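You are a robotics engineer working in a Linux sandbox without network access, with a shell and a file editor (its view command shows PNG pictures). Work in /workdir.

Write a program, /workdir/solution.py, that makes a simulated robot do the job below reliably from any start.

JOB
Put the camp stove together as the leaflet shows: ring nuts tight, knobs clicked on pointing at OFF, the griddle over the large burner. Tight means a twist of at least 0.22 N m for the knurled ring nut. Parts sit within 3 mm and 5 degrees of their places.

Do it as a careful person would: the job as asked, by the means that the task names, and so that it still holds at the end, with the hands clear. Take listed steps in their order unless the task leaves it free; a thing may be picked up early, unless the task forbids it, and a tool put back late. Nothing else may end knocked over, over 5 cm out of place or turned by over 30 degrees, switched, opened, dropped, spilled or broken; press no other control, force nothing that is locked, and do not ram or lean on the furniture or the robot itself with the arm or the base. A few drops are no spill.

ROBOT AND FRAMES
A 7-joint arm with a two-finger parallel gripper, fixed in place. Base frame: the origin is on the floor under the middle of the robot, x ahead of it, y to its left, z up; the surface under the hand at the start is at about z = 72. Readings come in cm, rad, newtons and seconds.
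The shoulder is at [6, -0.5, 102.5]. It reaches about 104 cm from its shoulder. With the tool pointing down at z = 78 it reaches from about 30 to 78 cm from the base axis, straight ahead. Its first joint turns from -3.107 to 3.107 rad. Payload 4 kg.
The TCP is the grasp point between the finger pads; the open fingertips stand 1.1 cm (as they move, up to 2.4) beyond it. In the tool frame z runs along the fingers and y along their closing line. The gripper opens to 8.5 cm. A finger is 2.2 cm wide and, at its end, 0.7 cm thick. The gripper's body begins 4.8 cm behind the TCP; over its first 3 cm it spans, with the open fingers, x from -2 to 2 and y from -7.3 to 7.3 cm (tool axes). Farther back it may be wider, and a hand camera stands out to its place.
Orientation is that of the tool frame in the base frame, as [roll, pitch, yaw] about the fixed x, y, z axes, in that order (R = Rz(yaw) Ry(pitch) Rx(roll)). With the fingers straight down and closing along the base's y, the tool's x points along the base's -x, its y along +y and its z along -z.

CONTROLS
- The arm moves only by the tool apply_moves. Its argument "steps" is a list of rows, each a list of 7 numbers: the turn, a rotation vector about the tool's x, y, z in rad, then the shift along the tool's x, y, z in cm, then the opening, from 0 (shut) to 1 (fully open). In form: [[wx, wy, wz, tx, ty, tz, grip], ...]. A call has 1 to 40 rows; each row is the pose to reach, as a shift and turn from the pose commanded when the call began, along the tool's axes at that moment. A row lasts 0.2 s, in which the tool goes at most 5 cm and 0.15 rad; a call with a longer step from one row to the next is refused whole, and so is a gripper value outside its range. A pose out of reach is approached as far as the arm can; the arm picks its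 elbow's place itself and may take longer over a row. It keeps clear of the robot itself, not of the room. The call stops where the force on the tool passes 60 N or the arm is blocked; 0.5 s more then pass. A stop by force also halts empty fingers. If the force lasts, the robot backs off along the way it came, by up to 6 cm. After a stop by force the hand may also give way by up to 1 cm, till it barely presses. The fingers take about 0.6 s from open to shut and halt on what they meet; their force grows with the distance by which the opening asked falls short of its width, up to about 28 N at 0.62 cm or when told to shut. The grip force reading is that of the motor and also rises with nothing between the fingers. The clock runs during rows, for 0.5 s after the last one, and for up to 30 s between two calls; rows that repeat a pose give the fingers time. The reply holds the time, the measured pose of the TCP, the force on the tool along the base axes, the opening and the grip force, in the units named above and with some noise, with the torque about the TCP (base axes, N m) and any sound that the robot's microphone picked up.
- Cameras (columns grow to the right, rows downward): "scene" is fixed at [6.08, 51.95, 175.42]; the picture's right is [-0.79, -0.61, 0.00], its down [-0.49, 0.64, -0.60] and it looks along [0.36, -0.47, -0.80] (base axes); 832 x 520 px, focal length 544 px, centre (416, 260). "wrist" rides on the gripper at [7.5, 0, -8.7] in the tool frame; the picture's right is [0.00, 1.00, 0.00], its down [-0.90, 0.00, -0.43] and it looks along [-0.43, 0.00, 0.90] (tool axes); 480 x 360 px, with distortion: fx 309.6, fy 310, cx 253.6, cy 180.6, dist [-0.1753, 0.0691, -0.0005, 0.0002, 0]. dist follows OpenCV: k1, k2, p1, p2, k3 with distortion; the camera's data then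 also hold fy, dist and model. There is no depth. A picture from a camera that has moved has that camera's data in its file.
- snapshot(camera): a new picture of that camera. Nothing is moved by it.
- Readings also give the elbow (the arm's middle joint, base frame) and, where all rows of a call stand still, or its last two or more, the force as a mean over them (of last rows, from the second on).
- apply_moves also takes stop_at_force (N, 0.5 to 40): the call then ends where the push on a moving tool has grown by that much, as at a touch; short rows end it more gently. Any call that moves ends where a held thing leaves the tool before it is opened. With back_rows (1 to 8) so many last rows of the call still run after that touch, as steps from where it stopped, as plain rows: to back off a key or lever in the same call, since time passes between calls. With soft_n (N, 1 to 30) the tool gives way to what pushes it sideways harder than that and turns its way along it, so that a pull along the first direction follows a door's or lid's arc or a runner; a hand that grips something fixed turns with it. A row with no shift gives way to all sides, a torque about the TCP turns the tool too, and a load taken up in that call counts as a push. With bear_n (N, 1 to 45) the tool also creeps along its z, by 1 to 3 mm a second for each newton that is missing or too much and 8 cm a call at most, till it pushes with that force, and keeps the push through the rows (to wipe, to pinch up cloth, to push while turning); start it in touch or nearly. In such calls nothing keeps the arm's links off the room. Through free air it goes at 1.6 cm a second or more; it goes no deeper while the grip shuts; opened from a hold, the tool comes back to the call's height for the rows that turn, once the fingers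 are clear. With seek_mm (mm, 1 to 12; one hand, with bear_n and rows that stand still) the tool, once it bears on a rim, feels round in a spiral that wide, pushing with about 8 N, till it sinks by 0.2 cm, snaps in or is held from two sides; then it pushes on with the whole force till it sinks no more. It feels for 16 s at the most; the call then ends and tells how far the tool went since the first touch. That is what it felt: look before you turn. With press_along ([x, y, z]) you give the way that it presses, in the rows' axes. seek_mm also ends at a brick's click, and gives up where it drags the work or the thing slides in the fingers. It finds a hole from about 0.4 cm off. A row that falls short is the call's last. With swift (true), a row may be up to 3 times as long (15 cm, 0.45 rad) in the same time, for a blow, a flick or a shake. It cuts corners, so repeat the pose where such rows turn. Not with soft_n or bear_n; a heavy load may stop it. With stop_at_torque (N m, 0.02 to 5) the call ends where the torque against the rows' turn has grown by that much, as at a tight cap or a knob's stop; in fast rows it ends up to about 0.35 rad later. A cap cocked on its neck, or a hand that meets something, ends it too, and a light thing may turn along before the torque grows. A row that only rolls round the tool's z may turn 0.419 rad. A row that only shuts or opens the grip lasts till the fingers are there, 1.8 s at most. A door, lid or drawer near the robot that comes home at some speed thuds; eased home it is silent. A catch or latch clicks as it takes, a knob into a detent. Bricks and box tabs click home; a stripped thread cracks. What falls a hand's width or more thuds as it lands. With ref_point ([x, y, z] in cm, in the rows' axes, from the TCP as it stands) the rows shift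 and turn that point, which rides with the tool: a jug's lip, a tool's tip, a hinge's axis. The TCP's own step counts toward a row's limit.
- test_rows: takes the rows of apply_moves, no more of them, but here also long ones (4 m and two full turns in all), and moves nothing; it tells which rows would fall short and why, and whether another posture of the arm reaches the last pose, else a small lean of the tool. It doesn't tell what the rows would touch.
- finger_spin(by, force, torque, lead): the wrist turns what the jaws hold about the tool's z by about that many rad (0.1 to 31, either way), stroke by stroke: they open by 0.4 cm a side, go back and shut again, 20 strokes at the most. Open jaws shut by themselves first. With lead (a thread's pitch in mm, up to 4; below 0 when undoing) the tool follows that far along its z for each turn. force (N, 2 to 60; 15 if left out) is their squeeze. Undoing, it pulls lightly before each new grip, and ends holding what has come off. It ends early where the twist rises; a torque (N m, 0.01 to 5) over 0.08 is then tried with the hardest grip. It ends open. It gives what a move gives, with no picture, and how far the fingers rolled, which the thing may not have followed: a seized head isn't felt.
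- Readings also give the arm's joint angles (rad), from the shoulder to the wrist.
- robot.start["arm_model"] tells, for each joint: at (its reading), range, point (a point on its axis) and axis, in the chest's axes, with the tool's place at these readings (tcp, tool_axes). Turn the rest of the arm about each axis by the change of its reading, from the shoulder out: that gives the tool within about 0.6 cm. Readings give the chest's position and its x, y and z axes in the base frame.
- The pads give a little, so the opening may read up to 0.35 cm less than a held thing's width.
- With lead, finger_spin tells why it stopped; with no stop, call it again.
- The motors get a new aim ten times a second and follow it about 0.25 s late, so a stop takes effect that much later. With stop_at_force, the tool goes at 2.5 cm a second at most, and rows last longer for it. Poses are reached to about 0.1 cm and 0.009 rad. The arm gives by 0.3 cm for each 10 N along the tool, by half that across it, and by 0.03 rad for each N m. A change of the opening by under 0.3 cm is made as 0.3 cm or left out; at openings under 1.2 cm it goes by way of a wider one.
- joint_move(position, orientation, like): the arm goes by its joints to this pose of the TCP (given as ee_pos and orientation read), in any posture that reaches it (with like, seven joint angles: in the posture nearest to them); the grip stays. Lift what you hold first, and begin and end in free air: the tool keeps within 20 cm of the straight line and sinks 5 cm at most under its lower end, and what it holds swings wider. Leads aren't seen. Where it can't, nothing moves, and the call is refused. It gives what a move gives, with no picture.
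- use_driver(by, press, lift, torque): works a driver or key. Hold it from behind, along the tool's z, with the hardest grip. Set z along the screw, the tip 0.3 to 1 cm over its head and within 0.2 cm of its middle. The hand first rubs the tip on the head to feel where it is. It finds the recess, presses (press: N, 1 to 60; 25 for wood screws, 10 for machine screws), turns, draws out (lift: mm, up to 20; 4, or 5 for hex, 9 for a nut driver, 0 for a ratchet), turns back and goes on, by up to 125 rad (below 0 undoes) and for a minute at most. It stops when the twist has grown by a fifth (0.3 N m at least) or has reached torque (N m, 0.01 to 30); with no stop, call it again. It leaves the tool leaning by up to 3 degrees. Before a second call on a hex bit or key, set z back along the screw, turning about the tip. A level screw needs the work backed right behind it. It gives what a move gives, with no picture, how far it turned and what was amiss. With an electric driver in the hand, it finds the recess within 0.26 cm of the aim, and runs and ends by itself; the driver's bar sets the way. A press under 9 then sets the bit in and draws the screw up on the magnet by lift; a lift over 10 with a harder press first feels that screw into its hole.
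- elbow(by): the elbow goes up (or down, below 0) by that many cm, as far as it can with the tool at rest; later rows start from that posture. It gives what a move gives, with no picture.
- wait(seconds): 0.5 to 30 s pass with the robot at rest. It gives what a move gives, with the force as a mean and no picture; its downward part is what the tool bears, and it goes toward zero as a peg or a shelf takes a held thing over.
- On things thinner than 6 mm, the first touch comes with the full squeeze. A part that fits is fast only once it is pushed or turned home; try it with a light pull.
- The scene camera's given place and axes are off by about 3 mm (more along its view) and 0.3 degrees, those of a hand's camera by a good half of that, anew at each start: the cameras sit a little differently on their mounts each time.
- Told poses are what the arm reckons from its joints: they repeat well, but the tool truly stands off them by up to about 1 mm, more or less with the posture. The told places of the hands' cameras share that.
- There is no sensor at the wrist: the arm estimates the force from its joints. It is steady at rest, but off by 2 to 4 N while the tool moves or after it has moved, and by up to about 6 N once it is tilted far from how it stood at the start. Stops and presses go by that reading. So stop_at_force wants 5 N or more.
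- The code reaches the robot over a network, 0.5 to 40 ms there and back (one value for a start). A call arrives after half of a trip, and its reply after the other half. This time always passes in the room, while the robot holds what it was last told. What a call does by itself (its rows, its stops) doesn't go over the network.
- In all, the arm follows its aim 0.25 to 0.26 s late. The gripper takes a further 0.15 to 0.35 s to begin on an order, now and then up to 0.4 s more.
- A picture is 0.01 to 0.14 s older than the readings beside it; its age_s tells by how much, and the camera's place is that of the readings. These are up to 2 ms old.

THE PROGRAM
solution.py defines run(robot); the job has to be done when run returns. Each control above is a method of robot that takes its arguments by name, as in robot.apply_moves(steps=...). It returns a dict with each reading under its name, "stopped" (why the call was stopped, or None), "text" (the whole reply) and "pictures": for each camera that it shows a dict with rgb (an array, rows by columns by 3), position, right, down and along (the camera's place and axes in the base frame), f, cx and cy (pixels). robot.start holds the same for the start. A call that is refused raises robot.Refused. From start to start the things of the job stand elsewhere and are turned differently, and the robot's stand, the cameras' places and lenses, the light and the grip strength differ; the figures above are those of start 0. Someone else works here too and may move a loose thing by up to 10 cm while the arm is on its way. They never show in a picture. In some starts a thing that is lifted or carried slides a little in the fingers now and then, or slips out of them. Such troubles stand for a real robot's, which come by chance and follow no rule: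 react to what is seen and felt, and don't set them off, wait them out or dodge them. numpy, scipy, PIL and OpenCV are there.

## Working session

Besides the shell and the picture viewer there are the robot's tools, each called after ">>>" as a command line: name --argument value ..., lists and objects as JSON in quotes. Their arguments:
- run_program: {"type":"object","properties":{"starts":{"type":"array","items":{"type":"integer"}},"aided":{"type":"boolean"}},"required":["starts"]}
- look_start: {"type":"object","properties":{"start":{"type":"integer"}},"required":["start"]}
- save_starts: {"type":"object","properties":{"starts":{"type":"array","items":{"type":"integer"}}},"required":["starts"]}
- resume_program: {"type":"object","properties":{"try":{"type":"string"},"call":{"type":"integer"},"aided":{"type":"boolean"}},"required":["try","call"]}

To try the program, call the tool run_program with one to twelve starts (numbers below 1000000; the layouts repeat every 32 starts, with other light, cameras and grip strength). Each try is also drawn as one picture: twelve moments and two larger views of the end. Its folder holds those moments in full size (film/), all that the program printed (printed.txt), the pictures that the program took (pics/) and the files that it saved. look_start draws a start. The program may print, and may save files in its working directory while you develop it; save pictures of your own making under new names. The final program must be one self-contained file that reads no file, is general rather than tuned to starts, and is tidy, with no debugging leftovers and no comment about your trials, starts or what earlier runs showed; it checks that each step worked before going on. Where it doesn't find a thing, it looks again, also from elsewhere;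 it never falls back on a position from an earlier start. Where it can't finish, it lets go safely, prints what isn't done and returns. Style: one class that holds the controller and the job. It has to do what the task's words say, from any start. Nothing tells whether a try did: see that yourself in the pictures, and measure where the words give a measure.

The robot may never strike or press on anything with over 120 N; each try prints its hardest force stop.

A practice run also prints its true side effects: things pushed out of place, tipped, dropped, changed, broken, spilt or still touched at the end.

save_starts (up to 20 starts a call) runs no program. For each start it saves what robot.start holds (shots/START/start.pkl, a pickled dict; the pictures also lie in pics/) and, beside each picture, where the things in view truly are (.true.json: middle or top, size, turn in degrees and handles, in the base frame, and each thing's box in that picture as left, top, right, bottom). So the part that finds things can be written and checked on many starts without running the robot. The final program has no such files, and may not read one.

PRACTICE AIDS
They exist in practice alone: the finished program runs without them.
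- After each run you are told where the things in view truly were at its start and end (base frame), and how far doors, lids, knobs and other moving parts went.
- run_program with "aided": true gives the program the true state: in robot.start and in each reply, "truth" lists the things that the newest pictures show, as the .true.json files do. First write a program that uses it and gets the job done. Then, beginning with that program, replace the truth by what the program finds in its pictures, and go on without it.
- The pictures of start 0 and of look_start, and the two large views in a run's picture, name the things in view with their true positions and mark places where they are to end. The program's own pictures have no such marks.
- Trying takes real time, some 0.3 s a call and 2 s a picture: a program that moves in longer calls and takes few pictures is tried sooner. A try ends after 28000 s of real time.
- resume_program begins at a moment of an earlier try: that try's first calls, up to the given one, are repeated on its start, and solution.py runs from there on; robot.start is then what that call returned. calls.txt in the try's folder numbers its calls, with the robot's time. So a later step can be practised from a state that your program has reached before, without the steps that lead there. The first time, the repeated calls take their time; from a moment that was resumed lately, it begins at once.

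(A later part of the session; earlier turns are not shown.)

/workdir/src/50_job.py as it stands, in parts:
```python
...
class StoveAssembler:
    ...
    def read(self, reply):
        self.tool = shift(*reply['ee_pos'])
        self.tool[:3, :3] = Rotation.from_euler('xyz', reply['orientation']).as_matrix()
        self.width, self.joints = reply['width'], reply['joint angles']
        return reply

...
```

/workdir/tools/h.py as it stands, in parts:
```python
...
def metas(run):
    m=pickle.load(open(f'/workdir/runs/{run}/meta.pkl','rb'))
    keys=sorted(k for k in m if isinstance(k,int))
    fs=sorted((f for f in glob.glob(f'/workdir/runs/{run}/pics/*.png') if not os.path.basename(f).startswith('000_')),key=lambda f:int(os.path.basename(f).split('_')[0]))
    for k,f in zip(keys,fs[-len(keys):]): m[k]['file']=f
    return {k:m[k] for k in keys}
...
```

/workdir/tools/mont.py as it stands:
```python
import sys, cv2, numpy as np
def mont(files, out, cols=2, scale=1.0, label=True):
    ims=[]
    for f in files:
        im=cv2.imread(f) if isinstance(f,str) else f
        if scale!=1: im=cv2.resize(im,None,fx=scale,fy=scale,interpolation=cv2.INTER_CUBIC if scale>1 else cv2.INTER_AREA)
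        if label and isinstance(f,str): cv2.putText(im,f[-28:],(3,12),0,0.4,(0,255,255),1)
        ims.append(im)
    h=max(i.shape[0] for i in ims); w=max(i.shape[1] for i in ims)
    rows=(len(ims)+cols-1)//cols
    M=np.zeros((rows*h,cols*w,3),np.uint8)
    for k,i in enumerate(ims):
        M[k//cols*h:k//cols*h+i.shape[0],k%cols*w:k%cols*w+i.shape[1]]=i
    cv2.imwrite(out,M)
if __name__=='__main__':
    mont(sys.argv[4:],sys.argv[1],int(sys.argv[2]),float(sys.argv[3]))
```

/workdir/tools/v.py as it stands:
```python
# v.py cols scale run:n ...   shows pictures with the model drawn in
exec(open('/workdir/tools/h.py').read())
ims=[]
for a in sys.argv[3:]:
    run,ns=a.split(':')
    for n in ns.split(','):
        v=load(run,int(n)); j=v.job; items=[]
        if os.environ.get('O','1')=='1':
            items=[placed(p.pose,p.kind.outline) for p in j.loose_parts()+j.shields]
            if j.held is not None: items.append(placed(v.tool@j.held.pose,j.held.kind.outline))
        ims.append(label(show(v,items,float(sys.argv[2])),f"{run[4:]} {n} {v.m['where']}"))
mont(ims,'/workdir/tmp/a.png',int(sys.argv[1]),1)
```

```bash
cd /workdir; grep -h -A200 "STEP 15" runs/011_start0/log.txt | cut -c1-220 | head -42; grep -h -E "SLIP|survey" runs/011*/log.txt | cut -c1-200
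```

```text
[ 371  902.3] STEP 15 short wind shield
[ 375  908.7]   shield m0.64 s1.00 [-0.   -0.1   0.01] [-0.8 -0.  -0.2] [-0.    0.2   0.01] [-0.8 -0.  -0.2] TRUE d[-0.25  0.06 -0.01] tilt 2 yaw -91.0/-91
[ 375  908.7]   plan r60 az2 roll1.52 lean[1. 0.] room 1.57 cpu 0.1
[ 377  912.4]   confirm m0.54 s1.00 [ 0.   -0.01  0.  ] [-0.1  0.  -0.1] TRUE d[-0.24  0.06 -0.01] tilt 2 yaw -91.0/-91
[ 377  912.4]   plan r60 az2 roll1.52 lean[1. 0.] room 1.56 cpu 0.1
[ 379  914.3]   confirm m0.54 s1.00 [-0.01  0.02  0.01] [ 0.2  0.  -0.4] TRUE d[-0.25  0.05 -0.02] tilt 2 yaw -91.0/-91
[ 383  920.5]   picked w 0.23 m0.54/0.54 vs plan [0. 0. 0.] [0. 0. 0.] free [0. 0. 0.] [0. 0. 0.]
[ 385  926.7]   hold    w 0.23 TRUE d[-0.07 -0.04  0.02] tilt 0 yaw -180.0/-180
[ 385  926.7]   follow r47 az16 roll-0.27 lean[ 0. -0.] m0.59 s0.69 [ 0.07 -0.13  0.  ] [ 0.   0.  -0.1]
[ 387  928.1]   hold    w 0.23 TRUE d[-0.11 -0.02  0.03] tilt 0 yaw -180.0/-180
[ 388  931.6]   press 12.0 gap -0.03 xy [-0.01  0.02] no stop [-3.0, 0.1, 10.3]
[ 392  935.6]   seat m0.52 s1.00 [-0.03  0.12  0.01] [ 0.6 -0.2 -0.1] TRUE d[-0.09  0.   -0.  ] tilt 0 yaw -180.0/-180
[ 392  935.6] STEP 16 short wind shield
[ 396  942.3]   shield m0.62 s1.00 [-0.01 -0.06  0.  ] [-0.4 -0.  -0.3] [-0.01  0.34  0.  ] [-0.4 -0.  -0.3] TRUE d[-0.3  -0.05 -0.  ] tilt 2 yaw -91.0/-91
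[ 396  942.3]   plan r61 az-12 roll1.76 lean[0. 0.] room 1.48 cpu 0.1
[ 398  945.8]   confirm m0.55 s1.00 [-0.01 -0.02  0.01] [-0.   0.  -0.2] TRUE d[-0.29 -0.06 -0.01] tilt 2 yaw -91.0/-91
[ 398  945.8]   plan r61 az-12 roll1.76 lean[0. 0.] room 1.49 cpu 0.1
[ 400  947.8]   confirm m0.59 s1.00 [ 0.04 -0.02  0.  ] [-0.1  0.  -0.1] TRUE d[-0.28 -0.02 -0.01] tilt 2 yaw -91.0/-91
[ 404  953.9]   picked w 0.23 m0.55/0.59 vs plan [0. 0. 0.] [0. 0. 0.] free [0. 0. 0.] [0. 0. 0.]
[ 406  957.8]   hold    w 0.23 TRUE d[-0.04 -0.03  0.  ] tilt 0 yaw -180.0/-180
[ 406  957.8]   follow r48 az-18 roll0.33 lean[-0.  0.] m0.60 s0.72 [-0.03 -0.2  -0.01] [0. 0. 0.]
[ 408  959.2]   hold    w 0.23 TRUE d[-0.   -0.    0.02] tilt 0 yaw -180.0/-180
[ 409  962.7]   press 12.0 gap -0.00 xy [-0.02 -0.09] no stop [-6.1, 2.5, 10.3]
[ 413  966.6]   seat m0.63 s1.00 [-0.01 -0.1   0.  ] [-0.5 -0.2 -0.3] TRUE d[-0.03  0.   -0.  ] tilt 0 yaw -180.0/-180
[ 413  966.6] STEP 17 long wind shield
[ 417  971.3]   shield m0.46 s1.00 [-0.11 -0.02  0.  ] [-1.8  0.   0.3] [-0.11  0.58  0.  ] [-1.8  0.   0.3] TRUE d[-0.24 -0.15  0.  ] tilt 4 yaw -91.0/-90
[ 417  971.3]   plan r65 az-5 roll1.65 lean[ 2. -0.] room 5.00 cpu 0.1
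[ 419  975.0]   confirm m0.54 s0.95 [ 0.03 -0.44  0.01] [-2.7 -0.  -0.5] TRUE d[-0.03 -0.12 -0.02] tilt 4 yaw -91.0/-91
[ 419  975.0]   plan r65 az-5 roll1.64 lean[5. 0.] room 5.00 cpu 0.1
[ 421  976.9]   confirm m0.53 s0.89 [ 0.05 -0.23  0.01] [-1.3 -0.  -0. ] TRUE d[ 0.08 -0.07 -0.03] tilt 4 yaw -91.0/-91
[ 425  982.9]   picked w 0.23 m0.54/0.53 vs plan [0. 0. 0.] [0. 0. 0.] free [0. 0. 0.] [0. 0. 0.]
[ 429  987.8] MISHAP in put_on : the arm fell short of a pose | []
[ 429  987.8] CRASH solution.py", line 1277, in recover
    raise SystemError('holding')
SystemError: holding

Traceback (most recent call last):
  File "solution.py", line 1292, in fit_part
    self.put_on(step)
    ~~~~~~~~~~~^^^^^^
  File "solution.py", line 1377, in g
    try: r = f(self, *a, **k)
[  42   67.1] survey cpu 15 stove [49.56 -1.21 77.  ] -89.7 mount [ 0.05 -0.19  0.17] [-0.3 -0.1 -0.1] rack [67.8  -5.33] -91 leaflet [ 77.02 -39.01] -92
[  46   71.1] survey cpu 15 stove [47.8  15.99 77.  ] -89.6 mount [-0.14 -0.1  -0.18] [-0.1 -0.  -0.1] rack [67.55 17.6 ] -101 leaflet [ 77.64 -22.26] -89
[  41   64.3] survey cpu 15 stove [59.01  9.9  77.  ] -89.2 mount [ 0.3  -0.06  0.22] [-0.2 -0.3 -0. ] rack [76.22  3.14] -91 leaflet [ 84.97 -27.08] -92
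[  41   68.5] survey cpu 16 stove [34.11 42.01 77.  ] -41.8 mount [ 0.01 -0.01 -0.11] [-0.1 -0.1 -0.1] rack [48.94 58.2 ] -29 leaflet [80.97 33.74] -41
[ 106  358.6] SLIP ring nut tool [41.96, 25.9, 82.94] since grip 4.4 moved [ 0.37 11.18  8.29]
[  41   69.1] survey cpu 15 stove [41.85 41.87 77.  ] -45.1 mount [ 0.01  0.03 -0.03] [-0.2 -0.1  0.1] rack [52.69 55.56] -45 leaflet [91.38 33.81] -46
[  41   69.2] survey cpu 15 stove [34.76 41.77 77.  ] -44.9 mount [ 0.09  0.09 -0.21] [-0.  -0.1 -0.1] rack [48.24 53.09] -46 leaflet [79.61 32.89] -42
```

View /workdir/runs/011_start25/film.png

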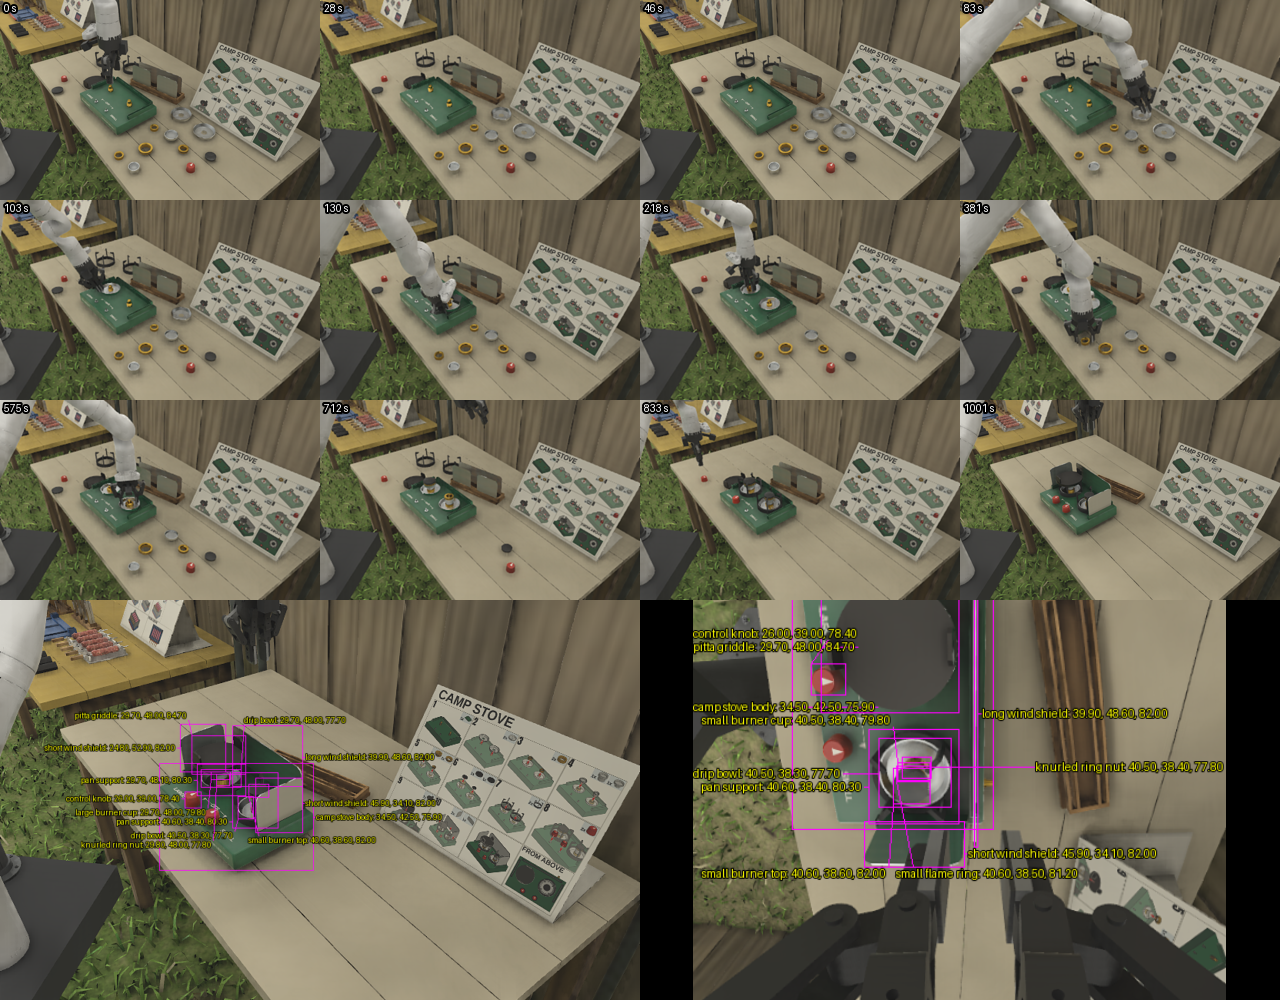

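```bash
cd /workdir; for s in 0 4 8 12 19; do echo == $s; sed -n '/STEP 10/,/STEP 12/p' runs/011_start$s/log.txt | grep -E "picked|hold|press|seat" | cut -c1-175; done
```

```text
== 0
[ 230  704.3]   picked w 0.49 m0.50/0.50 vs plan [-0.02 -0.07  0.08] [-0.2  0.  -0. ] free [ 0.   -0.    0.02] [-0.1 -0.  -0. ]
[ 232  710.1]   hold SLID m0.26 | m0.47 px16.0 [-1.05  0.   -0.6 ] [ 0.1 11.4  0. ] w 0.49 TRUE d[-0.12 -0.09 -0.23] tilt 11 yaw -89.0/45
[ 234  711.6]   hold  m0.58 | m0.58 px2.4  w 0.49 TRUE d[-0.17 -0.04 -0.37] tilt 1 yaw -90.0/45
[ 235  715.1]   press 6.0 gap 0.34 xy [-0.    0.01] stopped [0.1, 1.2, -0.9]
[ 238  717.9]   hold SLID m0.48 | m0.56 px3.1 [-0.1   0.02 -0.42] [0.  1.6 0.2] w 0.49 TRUE d[-0.16 -0.1  -0.04] tilt 2 yaw -90.0/45
[ 240  722.3]   press 6.0 gap 0.08 xy [-0.03 -0.01] stopped [-3.3, 0.8, -2.3]
[ 243  725.1]   seat m0.51 s0.99 [-0.05  0.02  0.  ] [0.2 0.3 0. ] TRUE d[-0.19 -0.1  -0.  ] tilt 0 yaw -90.0/45
[ 252  735.9]   picked w 0.49 m0.50/0.50 vs plan [0.02 0.03 0.11] [ 0.4 -0.2  0.1] free [-0.  0. -0.] [ 0.  0. -0.]
[ 254  744.3]   hold  m0.25 | m0.44 px16.2  w 0.49 TRUE d[-0.42  0.39 -0.85] tilt 11 yaw 90.0/-44
[ 256  745.9]   hold  m0.26 | m0.43 px16.2  w 0.49 TRUE d[-0.37  0.33 -0.81] tilt 11 yaw 90.0/-45
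[ 257  747.2]   press 6.0 gap 2.93 xy [-0.06  0.  ] stopped [-0.9, 2.3, -1.3]
[ 260  748.8]   hold  m0.22 | m0.44 px15.8  w 0.49 TRUE d[-0.39  0.39 -0.85] tilt 10 yaw 90.0/-45
[ 261  750.1]   press 6.0 gap 2.91 xy [0.04 0.01] stopped [-1.7, 3.5, -1.3]
[ 264  751.7]   hold  m0.26 | m0.37 px17.1  w 0.49 TRUE d[-0.33  0.29 -0.73] tilt 9 yaw 90.0/-45
[ 265  752.9]   press 6.0 gap 2.86 xy [-0.01  0.05] stopped [-2.5, 2.4, -1.7]
[ 268  754.6]   hold  m0.25 | m0.45 px13.6  w 0.49 TRUE d[-0.36  0.32 -0.7 ] tilt 9 yaw 90.0/-45
[ 269  755.9]   press 6.0 gap 2.77 xy [ 0.04 -0.02] stopped [-0.3, 1.6, -1.9]
[ 272  757.5]   hold  m0.22 | m0.42 px13.0  w 0.49 TRUE d[-0.35  0.26 -0.72] tilt 8 yaw 90.0/-45
[ 273  758.9]   press 6.0 gap 2.67 xy [-0.05  0.01] stopped [-0.4, 1.1, -2.3]
[ 276  760.5]   hold  m0.22 | m0.42 px13.1  w 0.49 TRUE d[-0.28  0.32 -0.7 ] tilt 8 yaw 90.0/-45
[ 277  761.9]   press 6.0 gap 2.73 xy [0.02 0.07] stopped [-2.0, 2.9, -1.2]
[ 280  763.5]   hold  m0.28 | m0.44 px13.1  w 0.49 TRUE d[-0.31  0.32 -0.73] tilt 8 yaw 90.0/-44
[ 281  767.5]   press 6.0 gap 0.08 xy [ 0.01 -0.07] stopped [-1.6, 1.3, -3.3]
[ 284  770.3]   seat m0.56 s0.98 [ 0.07 -0.09 -0.02] [-0.1  0.3  0.4] TRUE d[-0.1  -0.14 -0.  ] tilt 0 yaw 91.0/-45
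== 4
[ 228  702.6]   picked w 0.48 m0.34/0.36 vs plan [-0.12  0.06  0.  ] [ 0.2 -0.4  3.7] free [-0.02  0.01 -0.  ] [ 0.1  0.3 -0. ]
[ 230  708.2]   hold  m0.30 | m0.32 px6.5  w 0.48 TRUE d[ 0.2   0.17 -0.01] tilt 1 yaw -139.0/-0
[ 232  709.8]   hold  m0.37 px2.2 | m0.34  w 0.48 TRUE d[0.17 0.13 0.01] tilt 1 yaw -139.0/-0
[ 233  713.3]   press 6.0 gap 0.25 xy [-0.05 -0.02] stopped [0.8, -2.0, -2.3]
[ 236  716.2]   seat m0.43 s1.00 [0.   0.02 0.09] [ 0.3 -0.1 -1.8] TRUE d[ 0.03 -0.   -0.  ] tilt 0 yaw -138.0/-0
[ 245  726.2]   picked w 0.48 m0.54/0.54 vs plan [-0.09  0.03 -0.03] [0.2 0.3 0.2] free [-0. -0.  0.] [-0.  0.  0.]
[ 247  733.2]   hold  m0.57 px1.0 | m0.57  w 0.48 TRUE d[-0.12 -0.08  0.02] tilt 0 yaw 45.0/-0
[ 249  735.0]   hold  m0.53 | m0.53 px1.5  w 0.48 TRUE d[-0.14  0.03  0.03] tilt 0 yaw 45.0/-0
[ 250  739.0]   press 6.0 gap 0.01 xy [ 0.02 -0.  ] stopped [1.8, -0.1, -2.5]
[ 253  741.8]   seat m0.64 s1.00 [0.   0.01 0.02] [ 0.1 -0.2 -0.4] TRUE d[-0.11 -0.07 -0.  ] tilt 0 yaw 45.0/-0
== 8
[ 239  708.6]   picked w 0.47 m0.52/0.52 vs plan [ 0.09 -0.03 -0.04] [ 0.2 -0.3  0.1] free [ 0.  0. -0.] [ 0. -0.  0.]
[ 241  714.3]   hold  m0.48 px2.1 | m0.48  w 0.47 TRUE d[-0.05 -0.02 -0.04] tilt 1 yaw 135.0/-0
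[ 243  715.9]   hold  m0.57 px0.9 | m0.57  w 0.47 TRUE d[-0.02 -0.02 -0.01] tilt 0 yaw 135.0/-0
[ 244  719.7]   press 6.0 gap 0.03 xy [0.03 0.04] stopped [2.7, 0.0, -0.2]
[ 247  722.7]   seat m0.53 s0.98 [ 0.05  0.   -0.03] [ 0.1  0.  -0.1] TRUE d[ 0.06  0.01 -0.  ] tilt 0 yaw 135.0/0
[ 256  733.9]   picked w 0.47 m0.53/0.54 vs plan [ 0.07 -0.02  0.04] [ 0.2  0.  -0.1] free [-0.   -0.01  0.02] [-0. -0. -0.]
[ 258  740.4]   hold  m0.47 px0.4 | m0.47  w 0.47 TRUE d[-0.06  0.01  0.05] tilt 0 yaw 45.0/0
[ 260  742.0]   hold  m0.56 px0.7 | m0.56  w 0.47 TRUE d[-0.08  0.04 -0.01] tilt 0 yaw 45.0/0
[ 261  746.1]   press 6.0 gap 0.01 xy [0.01 0.05] stopped [3.3, -1.6, -3.9]
[ 264  749.8]   seat m0.58 s1.00 [0.01 0.11 0.06] [0.1 0.  0.5] TRUE d[-0.02  0.04 -0.  ] tilt 0 yaw 45.0/0
== 12
[ 233  716.3]   picked w 0.49 m0.53/0.53 vs plan [ 0.03 -0.09 -0.02] [-0.   0.2  0.1] free [-0.  0. -0.] [ 0. -0.  0.]
[ 235  721.0]   hold SLID m0.34 | m0.48 px8.6 [-0.03 -0.37 -0.35] [-8.4  0.4 -0.2] w 0.49 TRUE d[-0.26 -0.22  0.06] tilt 4 yaw -89.0/-45
[ 237  722.5]   hold SLID m0.47 | m0.56 px3.6 [ 0.02 -0.05 -0.08] [ 3.1 -0.4  0.1] w 0.49 TRUE d[-0.1  -0.1  -0.01] tilt 3 yaw -89.0/-44
[ 239  727.3]   press 6.0 gap 0.01 xy [ 0.01 -0.01] stopped [-0.1, -1.0, -1.7]
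[ 242  730.2]   seat m0.57 s0.99 [ 0.   -0.07 -0.07] [-0.   0.1 -0.1] TRUE d[-0.11 -0.07 -0.  ] tilt 0 yaw -90.0/-45
[ 251  741.8]   picked w 0.49 m0.56/0.57 vs plan [0.08 0.01 0.16] [-0.1 -0.1 -0.1] free [ 0.   -0.01  0.02] [-0.1 -0.   0. ]
[ 253  750.6]   hold SLID m0.40 | m0.47 px3.9 [-0.06 -0.22 -0.24] [-3.   0.4  0.2] w 0.49 TRUE d[-0.07 -0.09  0.02] tilt 3 yaw 91.0/-44
[ 255  752.1]   hold  m0.63 px0.9 | m0.63  w 0.49 TRUE d[-0.15 -0.1  -0.03] tilt 1 yaw 91.0/-44
[ 256  755.9]   press 6.0 gap 0.04 xy [ 0.08 -0.02] stopped [-1.1, -1.5, -1.6]
[ 259  758.7]   seat m0.60 s1.00 [-0.01  0.05  0.04] [0.1 0.2 0.8] TRUE d[ 0.01 -0.12 -0.  ] tilt 0 yaw 91.0/-45
== 19
[ 266  729.2]   picked w 0.48 m0.55/0.55 vs plan [-0.07  0.02  0.01] [-0.3  0.  -0.2] free [-0.   -0.01  0.02] [-0.  0.  0.]
[ 268  735.6]   hold  m0.56 px1.3 | m0.56  w 0.48 TRUE d[-0.05  0.03 -0.09] tilt 0 yaw 91.0/-44
[ 270  737.2]   hold  m0.54 px0.8 | m0.54  w 0.48 TRUE d[-0.04 -0.06 -0.04] tilt 0 yaw 91.0/-44
[ 271  741.5]   press 6.0 gap 0.05 xy [0.1 0. ] stopped [0.8, -1.5, -3.7]
[ 274  745.3]   seat m0.58 s1.00 [0.05 0.06 0.  ] [ 0.1 -0.1  0.3] TRUE d[ 0.13  0.03 -0.  ] tilt 0 yaw 91.0/-44
[ 283  755.5]   picked w 0.48 m0.51/0.56 vs plan [0.05 0.06 0.1 ] [0.  0.1 0.3] free [-0.02  0.    0.08] [0.  0.1 0. ]
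[ 285  762.3]   hold  m0.48 px0.8 | m0.48  w 0.48 TRUE d[ 0.02 -0.    0.02] tilt 0 yaw -90.0/46
[ 287  764.0]   hold  m0.52 px0.6 | m0.52  w 0.48 TRUE d[ 0.02 -0.02 -0.02] tilt 0 yaw -90.0/46
[ 288  767.9]   press 6.0 gap -0.02 xy [-0.   -0.02] stopped [-1.9, -1.2, -1.3]
[ 291  770.7]   seat m0.58 s0.99 [-0.01 -0.05  0.1 ] [ 0.  -0.2 -0.2] TRUE d[ 0.09 -0.02 -0.  ] tilt 0 yaw -90.0/46
```

```bash
cd /workdir; sed -n '/STEP 13/,/CRASH/p' runs/011_start4/log.txt | cut -c1-170 | head -22; for s in 0 4 8 12 19; do echo == $s; sed -n '/STEP 12/,/STEP 14/p' runs/011_start$s/log.txt | grep -E "picked|seat" | cut -c1-170; done; python3 - <<'EOF'
exec(open('/workdir/tools/h.py').read())
m=metas('011_start0')
seen={}
for n,x in m.items():
    for t in x['truth']:
        if t['name'] not in seen: seen[t['name']]=t
for k in ('slotted shield stand','control knob','pan support','long wind shield'): print(seen.get(k))
EOF
```

```text
[ 274  773.8] STEP 13 knob
[ 274  773.8]   plan r54 az83 roll0.83 lean[-0. -0.] room 5.00 cpu 0.3
[ 276  776.4]   confirm m0.86 s1.00 [-0.05  0.    0.  ] [0.  0.  2.4] 
[ 276  776.4]   plan r54 az83 roll0.87 lean[-0. -0.] room 5.00 cpu 0.2
[ 278  778.5]   confirm m0.77 s1.00 [-0.03 -0.03  0.  ] [0.  0.  1.1] 
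[ 283  784.8]   picked w 3.0 m0.79/0.82 vs plan [-0.08  0.05 -0.  ] [ 0.1 -0.1  1.3] free [ 0.03  0.03 -0.06] [ 0.1 -0.2  0. ]
[ 285  792.6]   hold  m0.65 px2.4 | m0.52  w 3.0 
[ 285  792.6]   follow r48 az46 roll-2.40 lean[0. 0.] m0.62 s0.63 [-0.   -0.08  0.01] [0. 0. 0.] | m0.98 s1.00 [-0.02  0.    0.  ] [0. 0. 0.]
[ 287  794.2]   hold  m0.69 px1.9 | m0.62  w 3.0 
[ 288  796.2]   press 6.0 gap 0.76 xy [-0.08 -0.06] stopped [1.1, -0.7, 0.2]
[ 291  797.9]   hold  m0.67 px2.3 | m0.44  w 3.0 
[ 292  799.8]   press 6.0 gap 0.88 xy [-0.05  0.03] stopped [-0.2, -0.5, 1.6]
[ 295  801.4]   hold SLID m0.65 px2.5 | m0.60 [-0.03 -0.06  0.19] [ 0.7  2.2 -0.1] w 3.0 
[ 297  803.7]   press 6.0 gap 1.33 xy [0.03 0.07] stopped [2.4, -0.9, 1.2]
[ 300  805.3]   hold  m0.85 | m0.85 px1.0  w 3.0 
[ 301  806.7]   press 6.0 gap 1.32 xy [-0.01 -0.02] stopped [1.5, -0.4, 1.5]
[ 304  808.4]   hold  m0.82 | m0.83 px1.0  w 3.0 
[ 305  810.0]   press 6.0 gap 1.01 xy [ 0.04 -0.05] stopped [2.0, 0.3, 0.4]
[ 308  811.7]   hold  m0.75 | m0.80 px1.5  w 3.0 
[ 309  814.2]   press 6.0 gap 0.42 xy [ 0.   -0.03] stopped [2.2, -0.3, 2.2]
[ 312  816.0]   hold  m0.77 | m0.81 px1.9  w 3.0 
[ 313  818.7]   press 6.0 gap 0.43 xy [-0.07  0.04] stopped [1.2, -1.3, 2.7]
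== 0
[ 293  780.7]   picked w 3.0 m0.80/0.80 vs plan [-0.01 -0.04 -0.  ] [-0.  -0.1 -1.1] free [ 0.01 -0.01 -0.02] [-0.  -0.2  0. ]
[ 304  802.4]   seat m0.89 s1.00 [-0.05  0.04  0.05] [-0.1  0.2  0.4] 
[ 313  815.5]   picked w 2.9 m0.80/0.82 vs plan [-0.   -0.04  0.06] [ 0.2 -0.2  0.1] free [-0.04 -0.01 -0.08] [ 0.6  0.  -0. ]
[ 322  833.2]   seat m0.87 s1.00 [ 0.03 -0.    0.01] [ 0.   0.2 -0.1] 
== 4
[ 264  754.9]   picked w 3.04 m0.79/0.79 vs plan [-0.03  0.03 -0.  ] [0.1 0.  0.4] free [-0.02 -0.   -0.04] [0.5 0.2 0. ]
[ 274  773.8]   seat m0.85 s1.00 [0.02 0.   0.01] [-0.1  0.1 -0.2] 
[ 283  784.8]   picked w 3.0 m0.79/0.82 vs plan [-0.08  0.05 -0.  ] [ 0.1 -0.1  1.3] free [ 0.03  0.03 -0.06] [ 0.1 -0.2  0. ]
== 8
[ 273  761.8]   picked w 2.91 m0.79/0.79 vs plan [-0.02  0.04  0.  ] [ 0.2 -0.2  0.4] free [-0.01  0.    0.04] [-0.3 -0.5 -0. ]
[ 283  782.0]   seat m0.90 s1.00 [-0.01  0.04  0.06] [ 0.3  0.2 -0.2] 
[ 292  796.2]   picked w 2.91 m0.85/0.89 vs plan [ 0.06 -0.1   0.  ] [ 0.2 -0.1  0.2] free [ 0.    0.01 -0.02] [ 0.4 -0.7  0.1]
[ 301  814.8]   seat m0.86 s1.00 [0.01 0.01 0.01] [-0.   0.1  0.9] 
== 12
[ 268  769.0]   picked w 2.92 m0.88/0.94 vs plan [ 0.13  0.04 -0.11] [ 0.3 -0.1 -0. ] free [-0.04  0.02 -0.09] [ 0.  -0.6 -0. ]
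[ 278  788.4]   seat m0.91 s1.00 [ 0.01 -0.    0.01] [-0.1  0.2 -0.5] 
[ 287  802.0]   picked w 2.92 m0.82/0.86 vs plan [ 0.07  0.09 -0.  ] [ 0.  -0.   0.3] free [-0.03 -0.01 -0.1 ] [ 0.7 -0.8 -0. ]
[ 297  821.0]   seat m0.92 s1.00 [-0.01 -0.02  0.02] [ 0.2  0.2 -0.4] 
== 19
[ 300  782.8]   picked w 2.99 m0.83/0.89 vs plan [-0.    0.03 -0.1 ] [ 0.3 -0.  -0.3] free [ 0.02 -0.01 -0.08] [ 1.   0.5 -0. ]
[ 310  802.9]   seat m0.94 s1.00 [-0.01  0.05  0.05] [-0.1  0.1  0.9] 
[ 319  814.8]   picked w 2.93 m0.82/0.88 vs plan [-0.03  0.05 -0.  ] [ 0.2 -0.1  0.6] free [-0.03 -0.   -0.09] [ 0.8 -0.7  0. ]
[ 329  831.0]   seat m0.91 s1.00 [0.01 0.04 0.02] [0.1 0.1 0.3] 
None
None
{'name': 'pan support', 'centre': [68.7, 29.5, 75.3], 'size': [10.4, 10.4, 6.6], 'yaw': -106.0, 'tilt': 0, 'foot_top_z': [72.0, 78.6]}
{'name': 'long wind shield', 'centre': [70.0, -5.4, 78.0], 'size': [25.0, 0.2, 10.0], 'yaw': -91.0, 'tilt': 2, 'foot_top_z': [73.0, 83.0]}
```

```bash
cd /workdir; for s in 0 4 8 12 19 25; do echo == $s; sed -n '/STEP 10/,/STEP 12/p' runs/011_start$s/log.txt | grep -E "plan r" | cut -c1-75 | awk 'NR%2==0'; done; python3 tools/v.py 3 1 011_start0:229,232,254 011_start4:284,285,287,294,300,312
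```

```text
== 0
[ 223  695.5]   plan r65 az25 roll0.07 lean[-0.  0.] room 5.00 cpu 0.2
[ 245  728.2]   plan r60 az43 roll-0.24 lean[-0. -0.] room 5.00 cpu 0.1
== 4
[ 221  694.9]   plan r81 az51 roll0.46 lean[ -0. -20.] room 1.07 cpu 0.1
[ 238  718.8]   plan r87 az64 roll-0.42 lean[ -0. -36.] room 3.68 cpu 0.0
== 8
[ 232  701.0]   plan r74 az72 roll-0.19 lean[-0. -8.] room 5.00 cpu 0.1
[ 249  725.5]   plan r81 az57 roll0.62 lean[ -0. -24.] room 2.31 cpu 0.1
== 12
[ 226  708.3]   plan r64 az34 roll0.50 lean[-0. -0.] room 4.26 cpu 0.2
[ 244  733.6]   plan r79 az42 roll0.52 lean[ -0. -20.] room 5.00 cpu 0.1
== 19
[ 259  720.7]   plan r81 az37 roll0.33 lean[ -0. -24.] room 5.00 cpu 0.1
[ 276  747.9]   plan r81 az22 roll0.20 lean[ -0. -20.] room 5.00 cpu 0.1
== 25
[ 255  748.5]   plan r78 az82 roll0.25 lean[ -0. -16.] room 5.00 cpu 0.1
[ 273  774.6]   plan r77 az72 roll-0.60 lean[ -0. -16.] room 5.00 cpu 0.1Traceback (most recent call last):
  File "/workdir/tools/v.py", line 7, in <module>
    v=load(run,int(n)); j=v.job; items=[]
  File "<string>", line 39, in load
KeyError: 284
```

```bash
cd /workdir; python3 tools/v.py 3 1 011_start0:229,232,254 011_start4:282,285,287,294,300,312
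```

```text
Traceback (most recent call last):
  File "/workdir/tools/v.py", line 7, in <module>
    v=load(run,int(n)); j=v.job; items=[]
  File "<string>", line 39, in load
KeyError: 294
```

View /workdir/tmp/a.png

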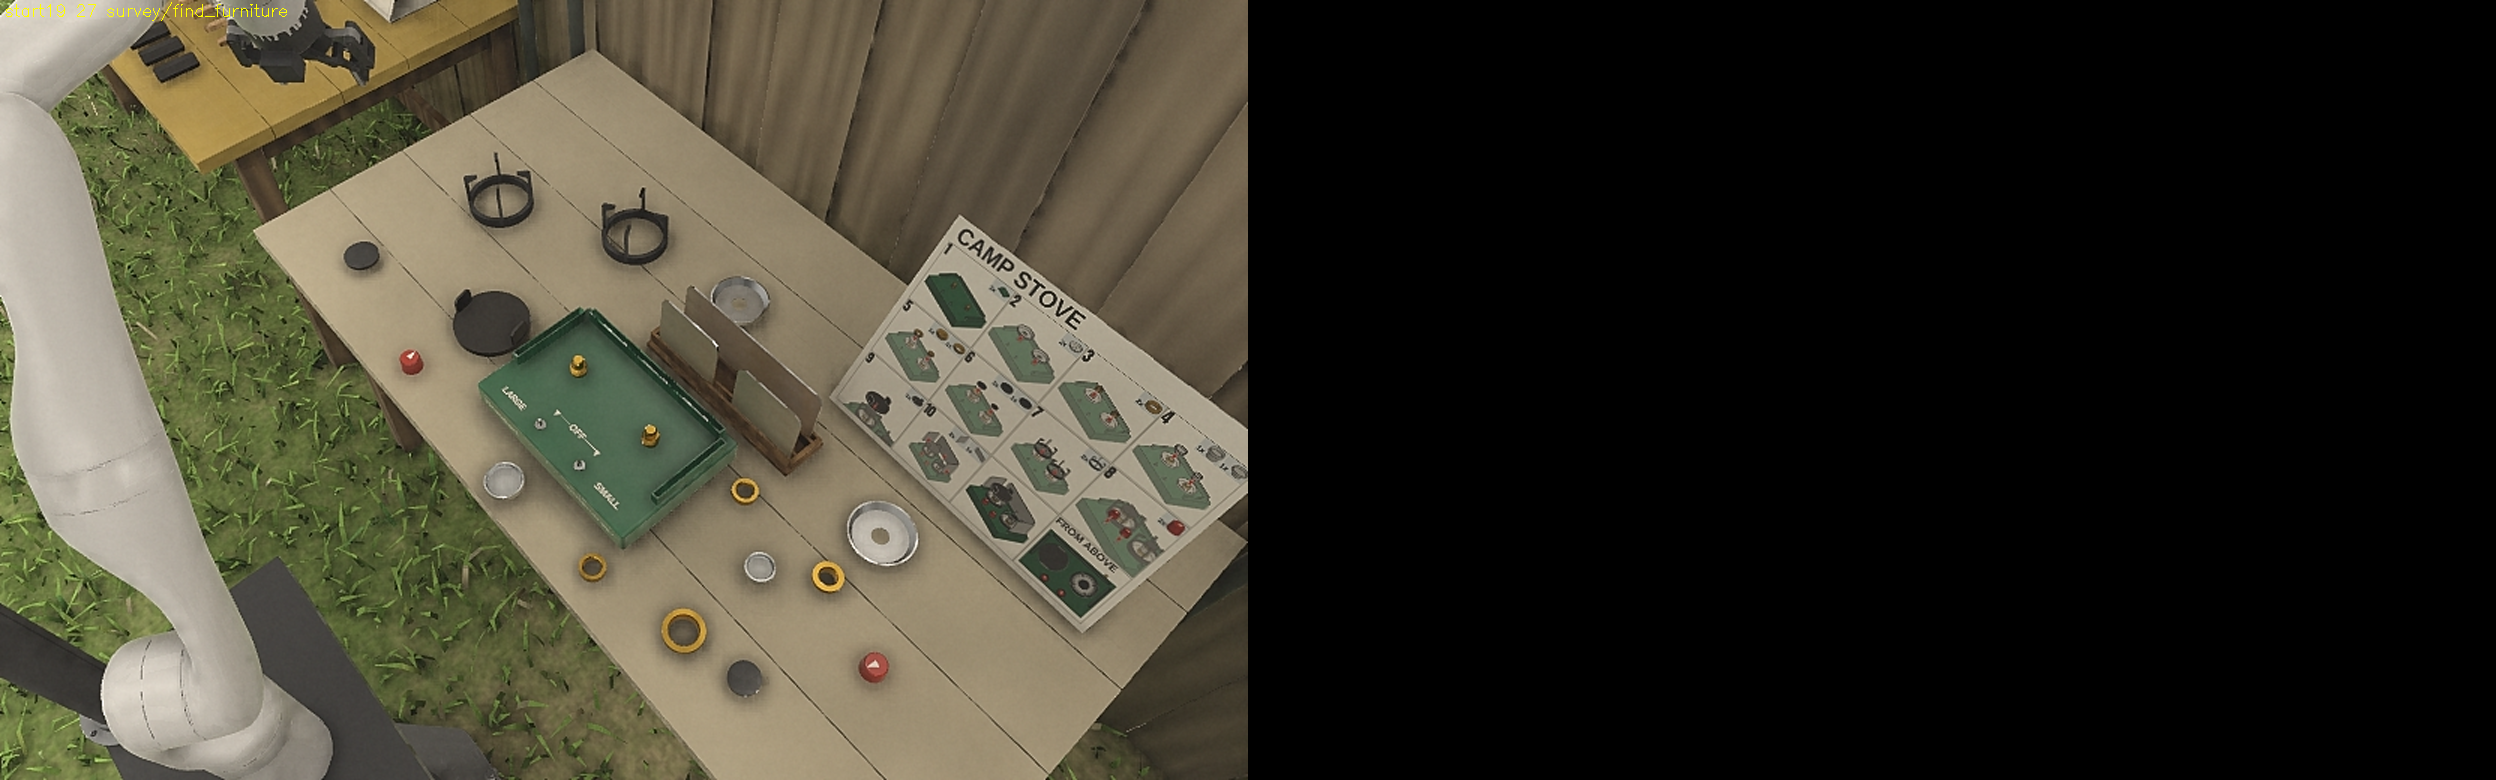

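```bash
cd /workdir; sed -i 's/v=load(run,int(n)); j=v.job/n=max(k for k in metas(run) if k<=int(n)); v=load(run,int(n)); j=v.job/' tools/v.py; python3 tools/v.py 3 1 011_start0:229,232,254 011_start4:282,285,287,295,300,312
```

```text
(no output)
```

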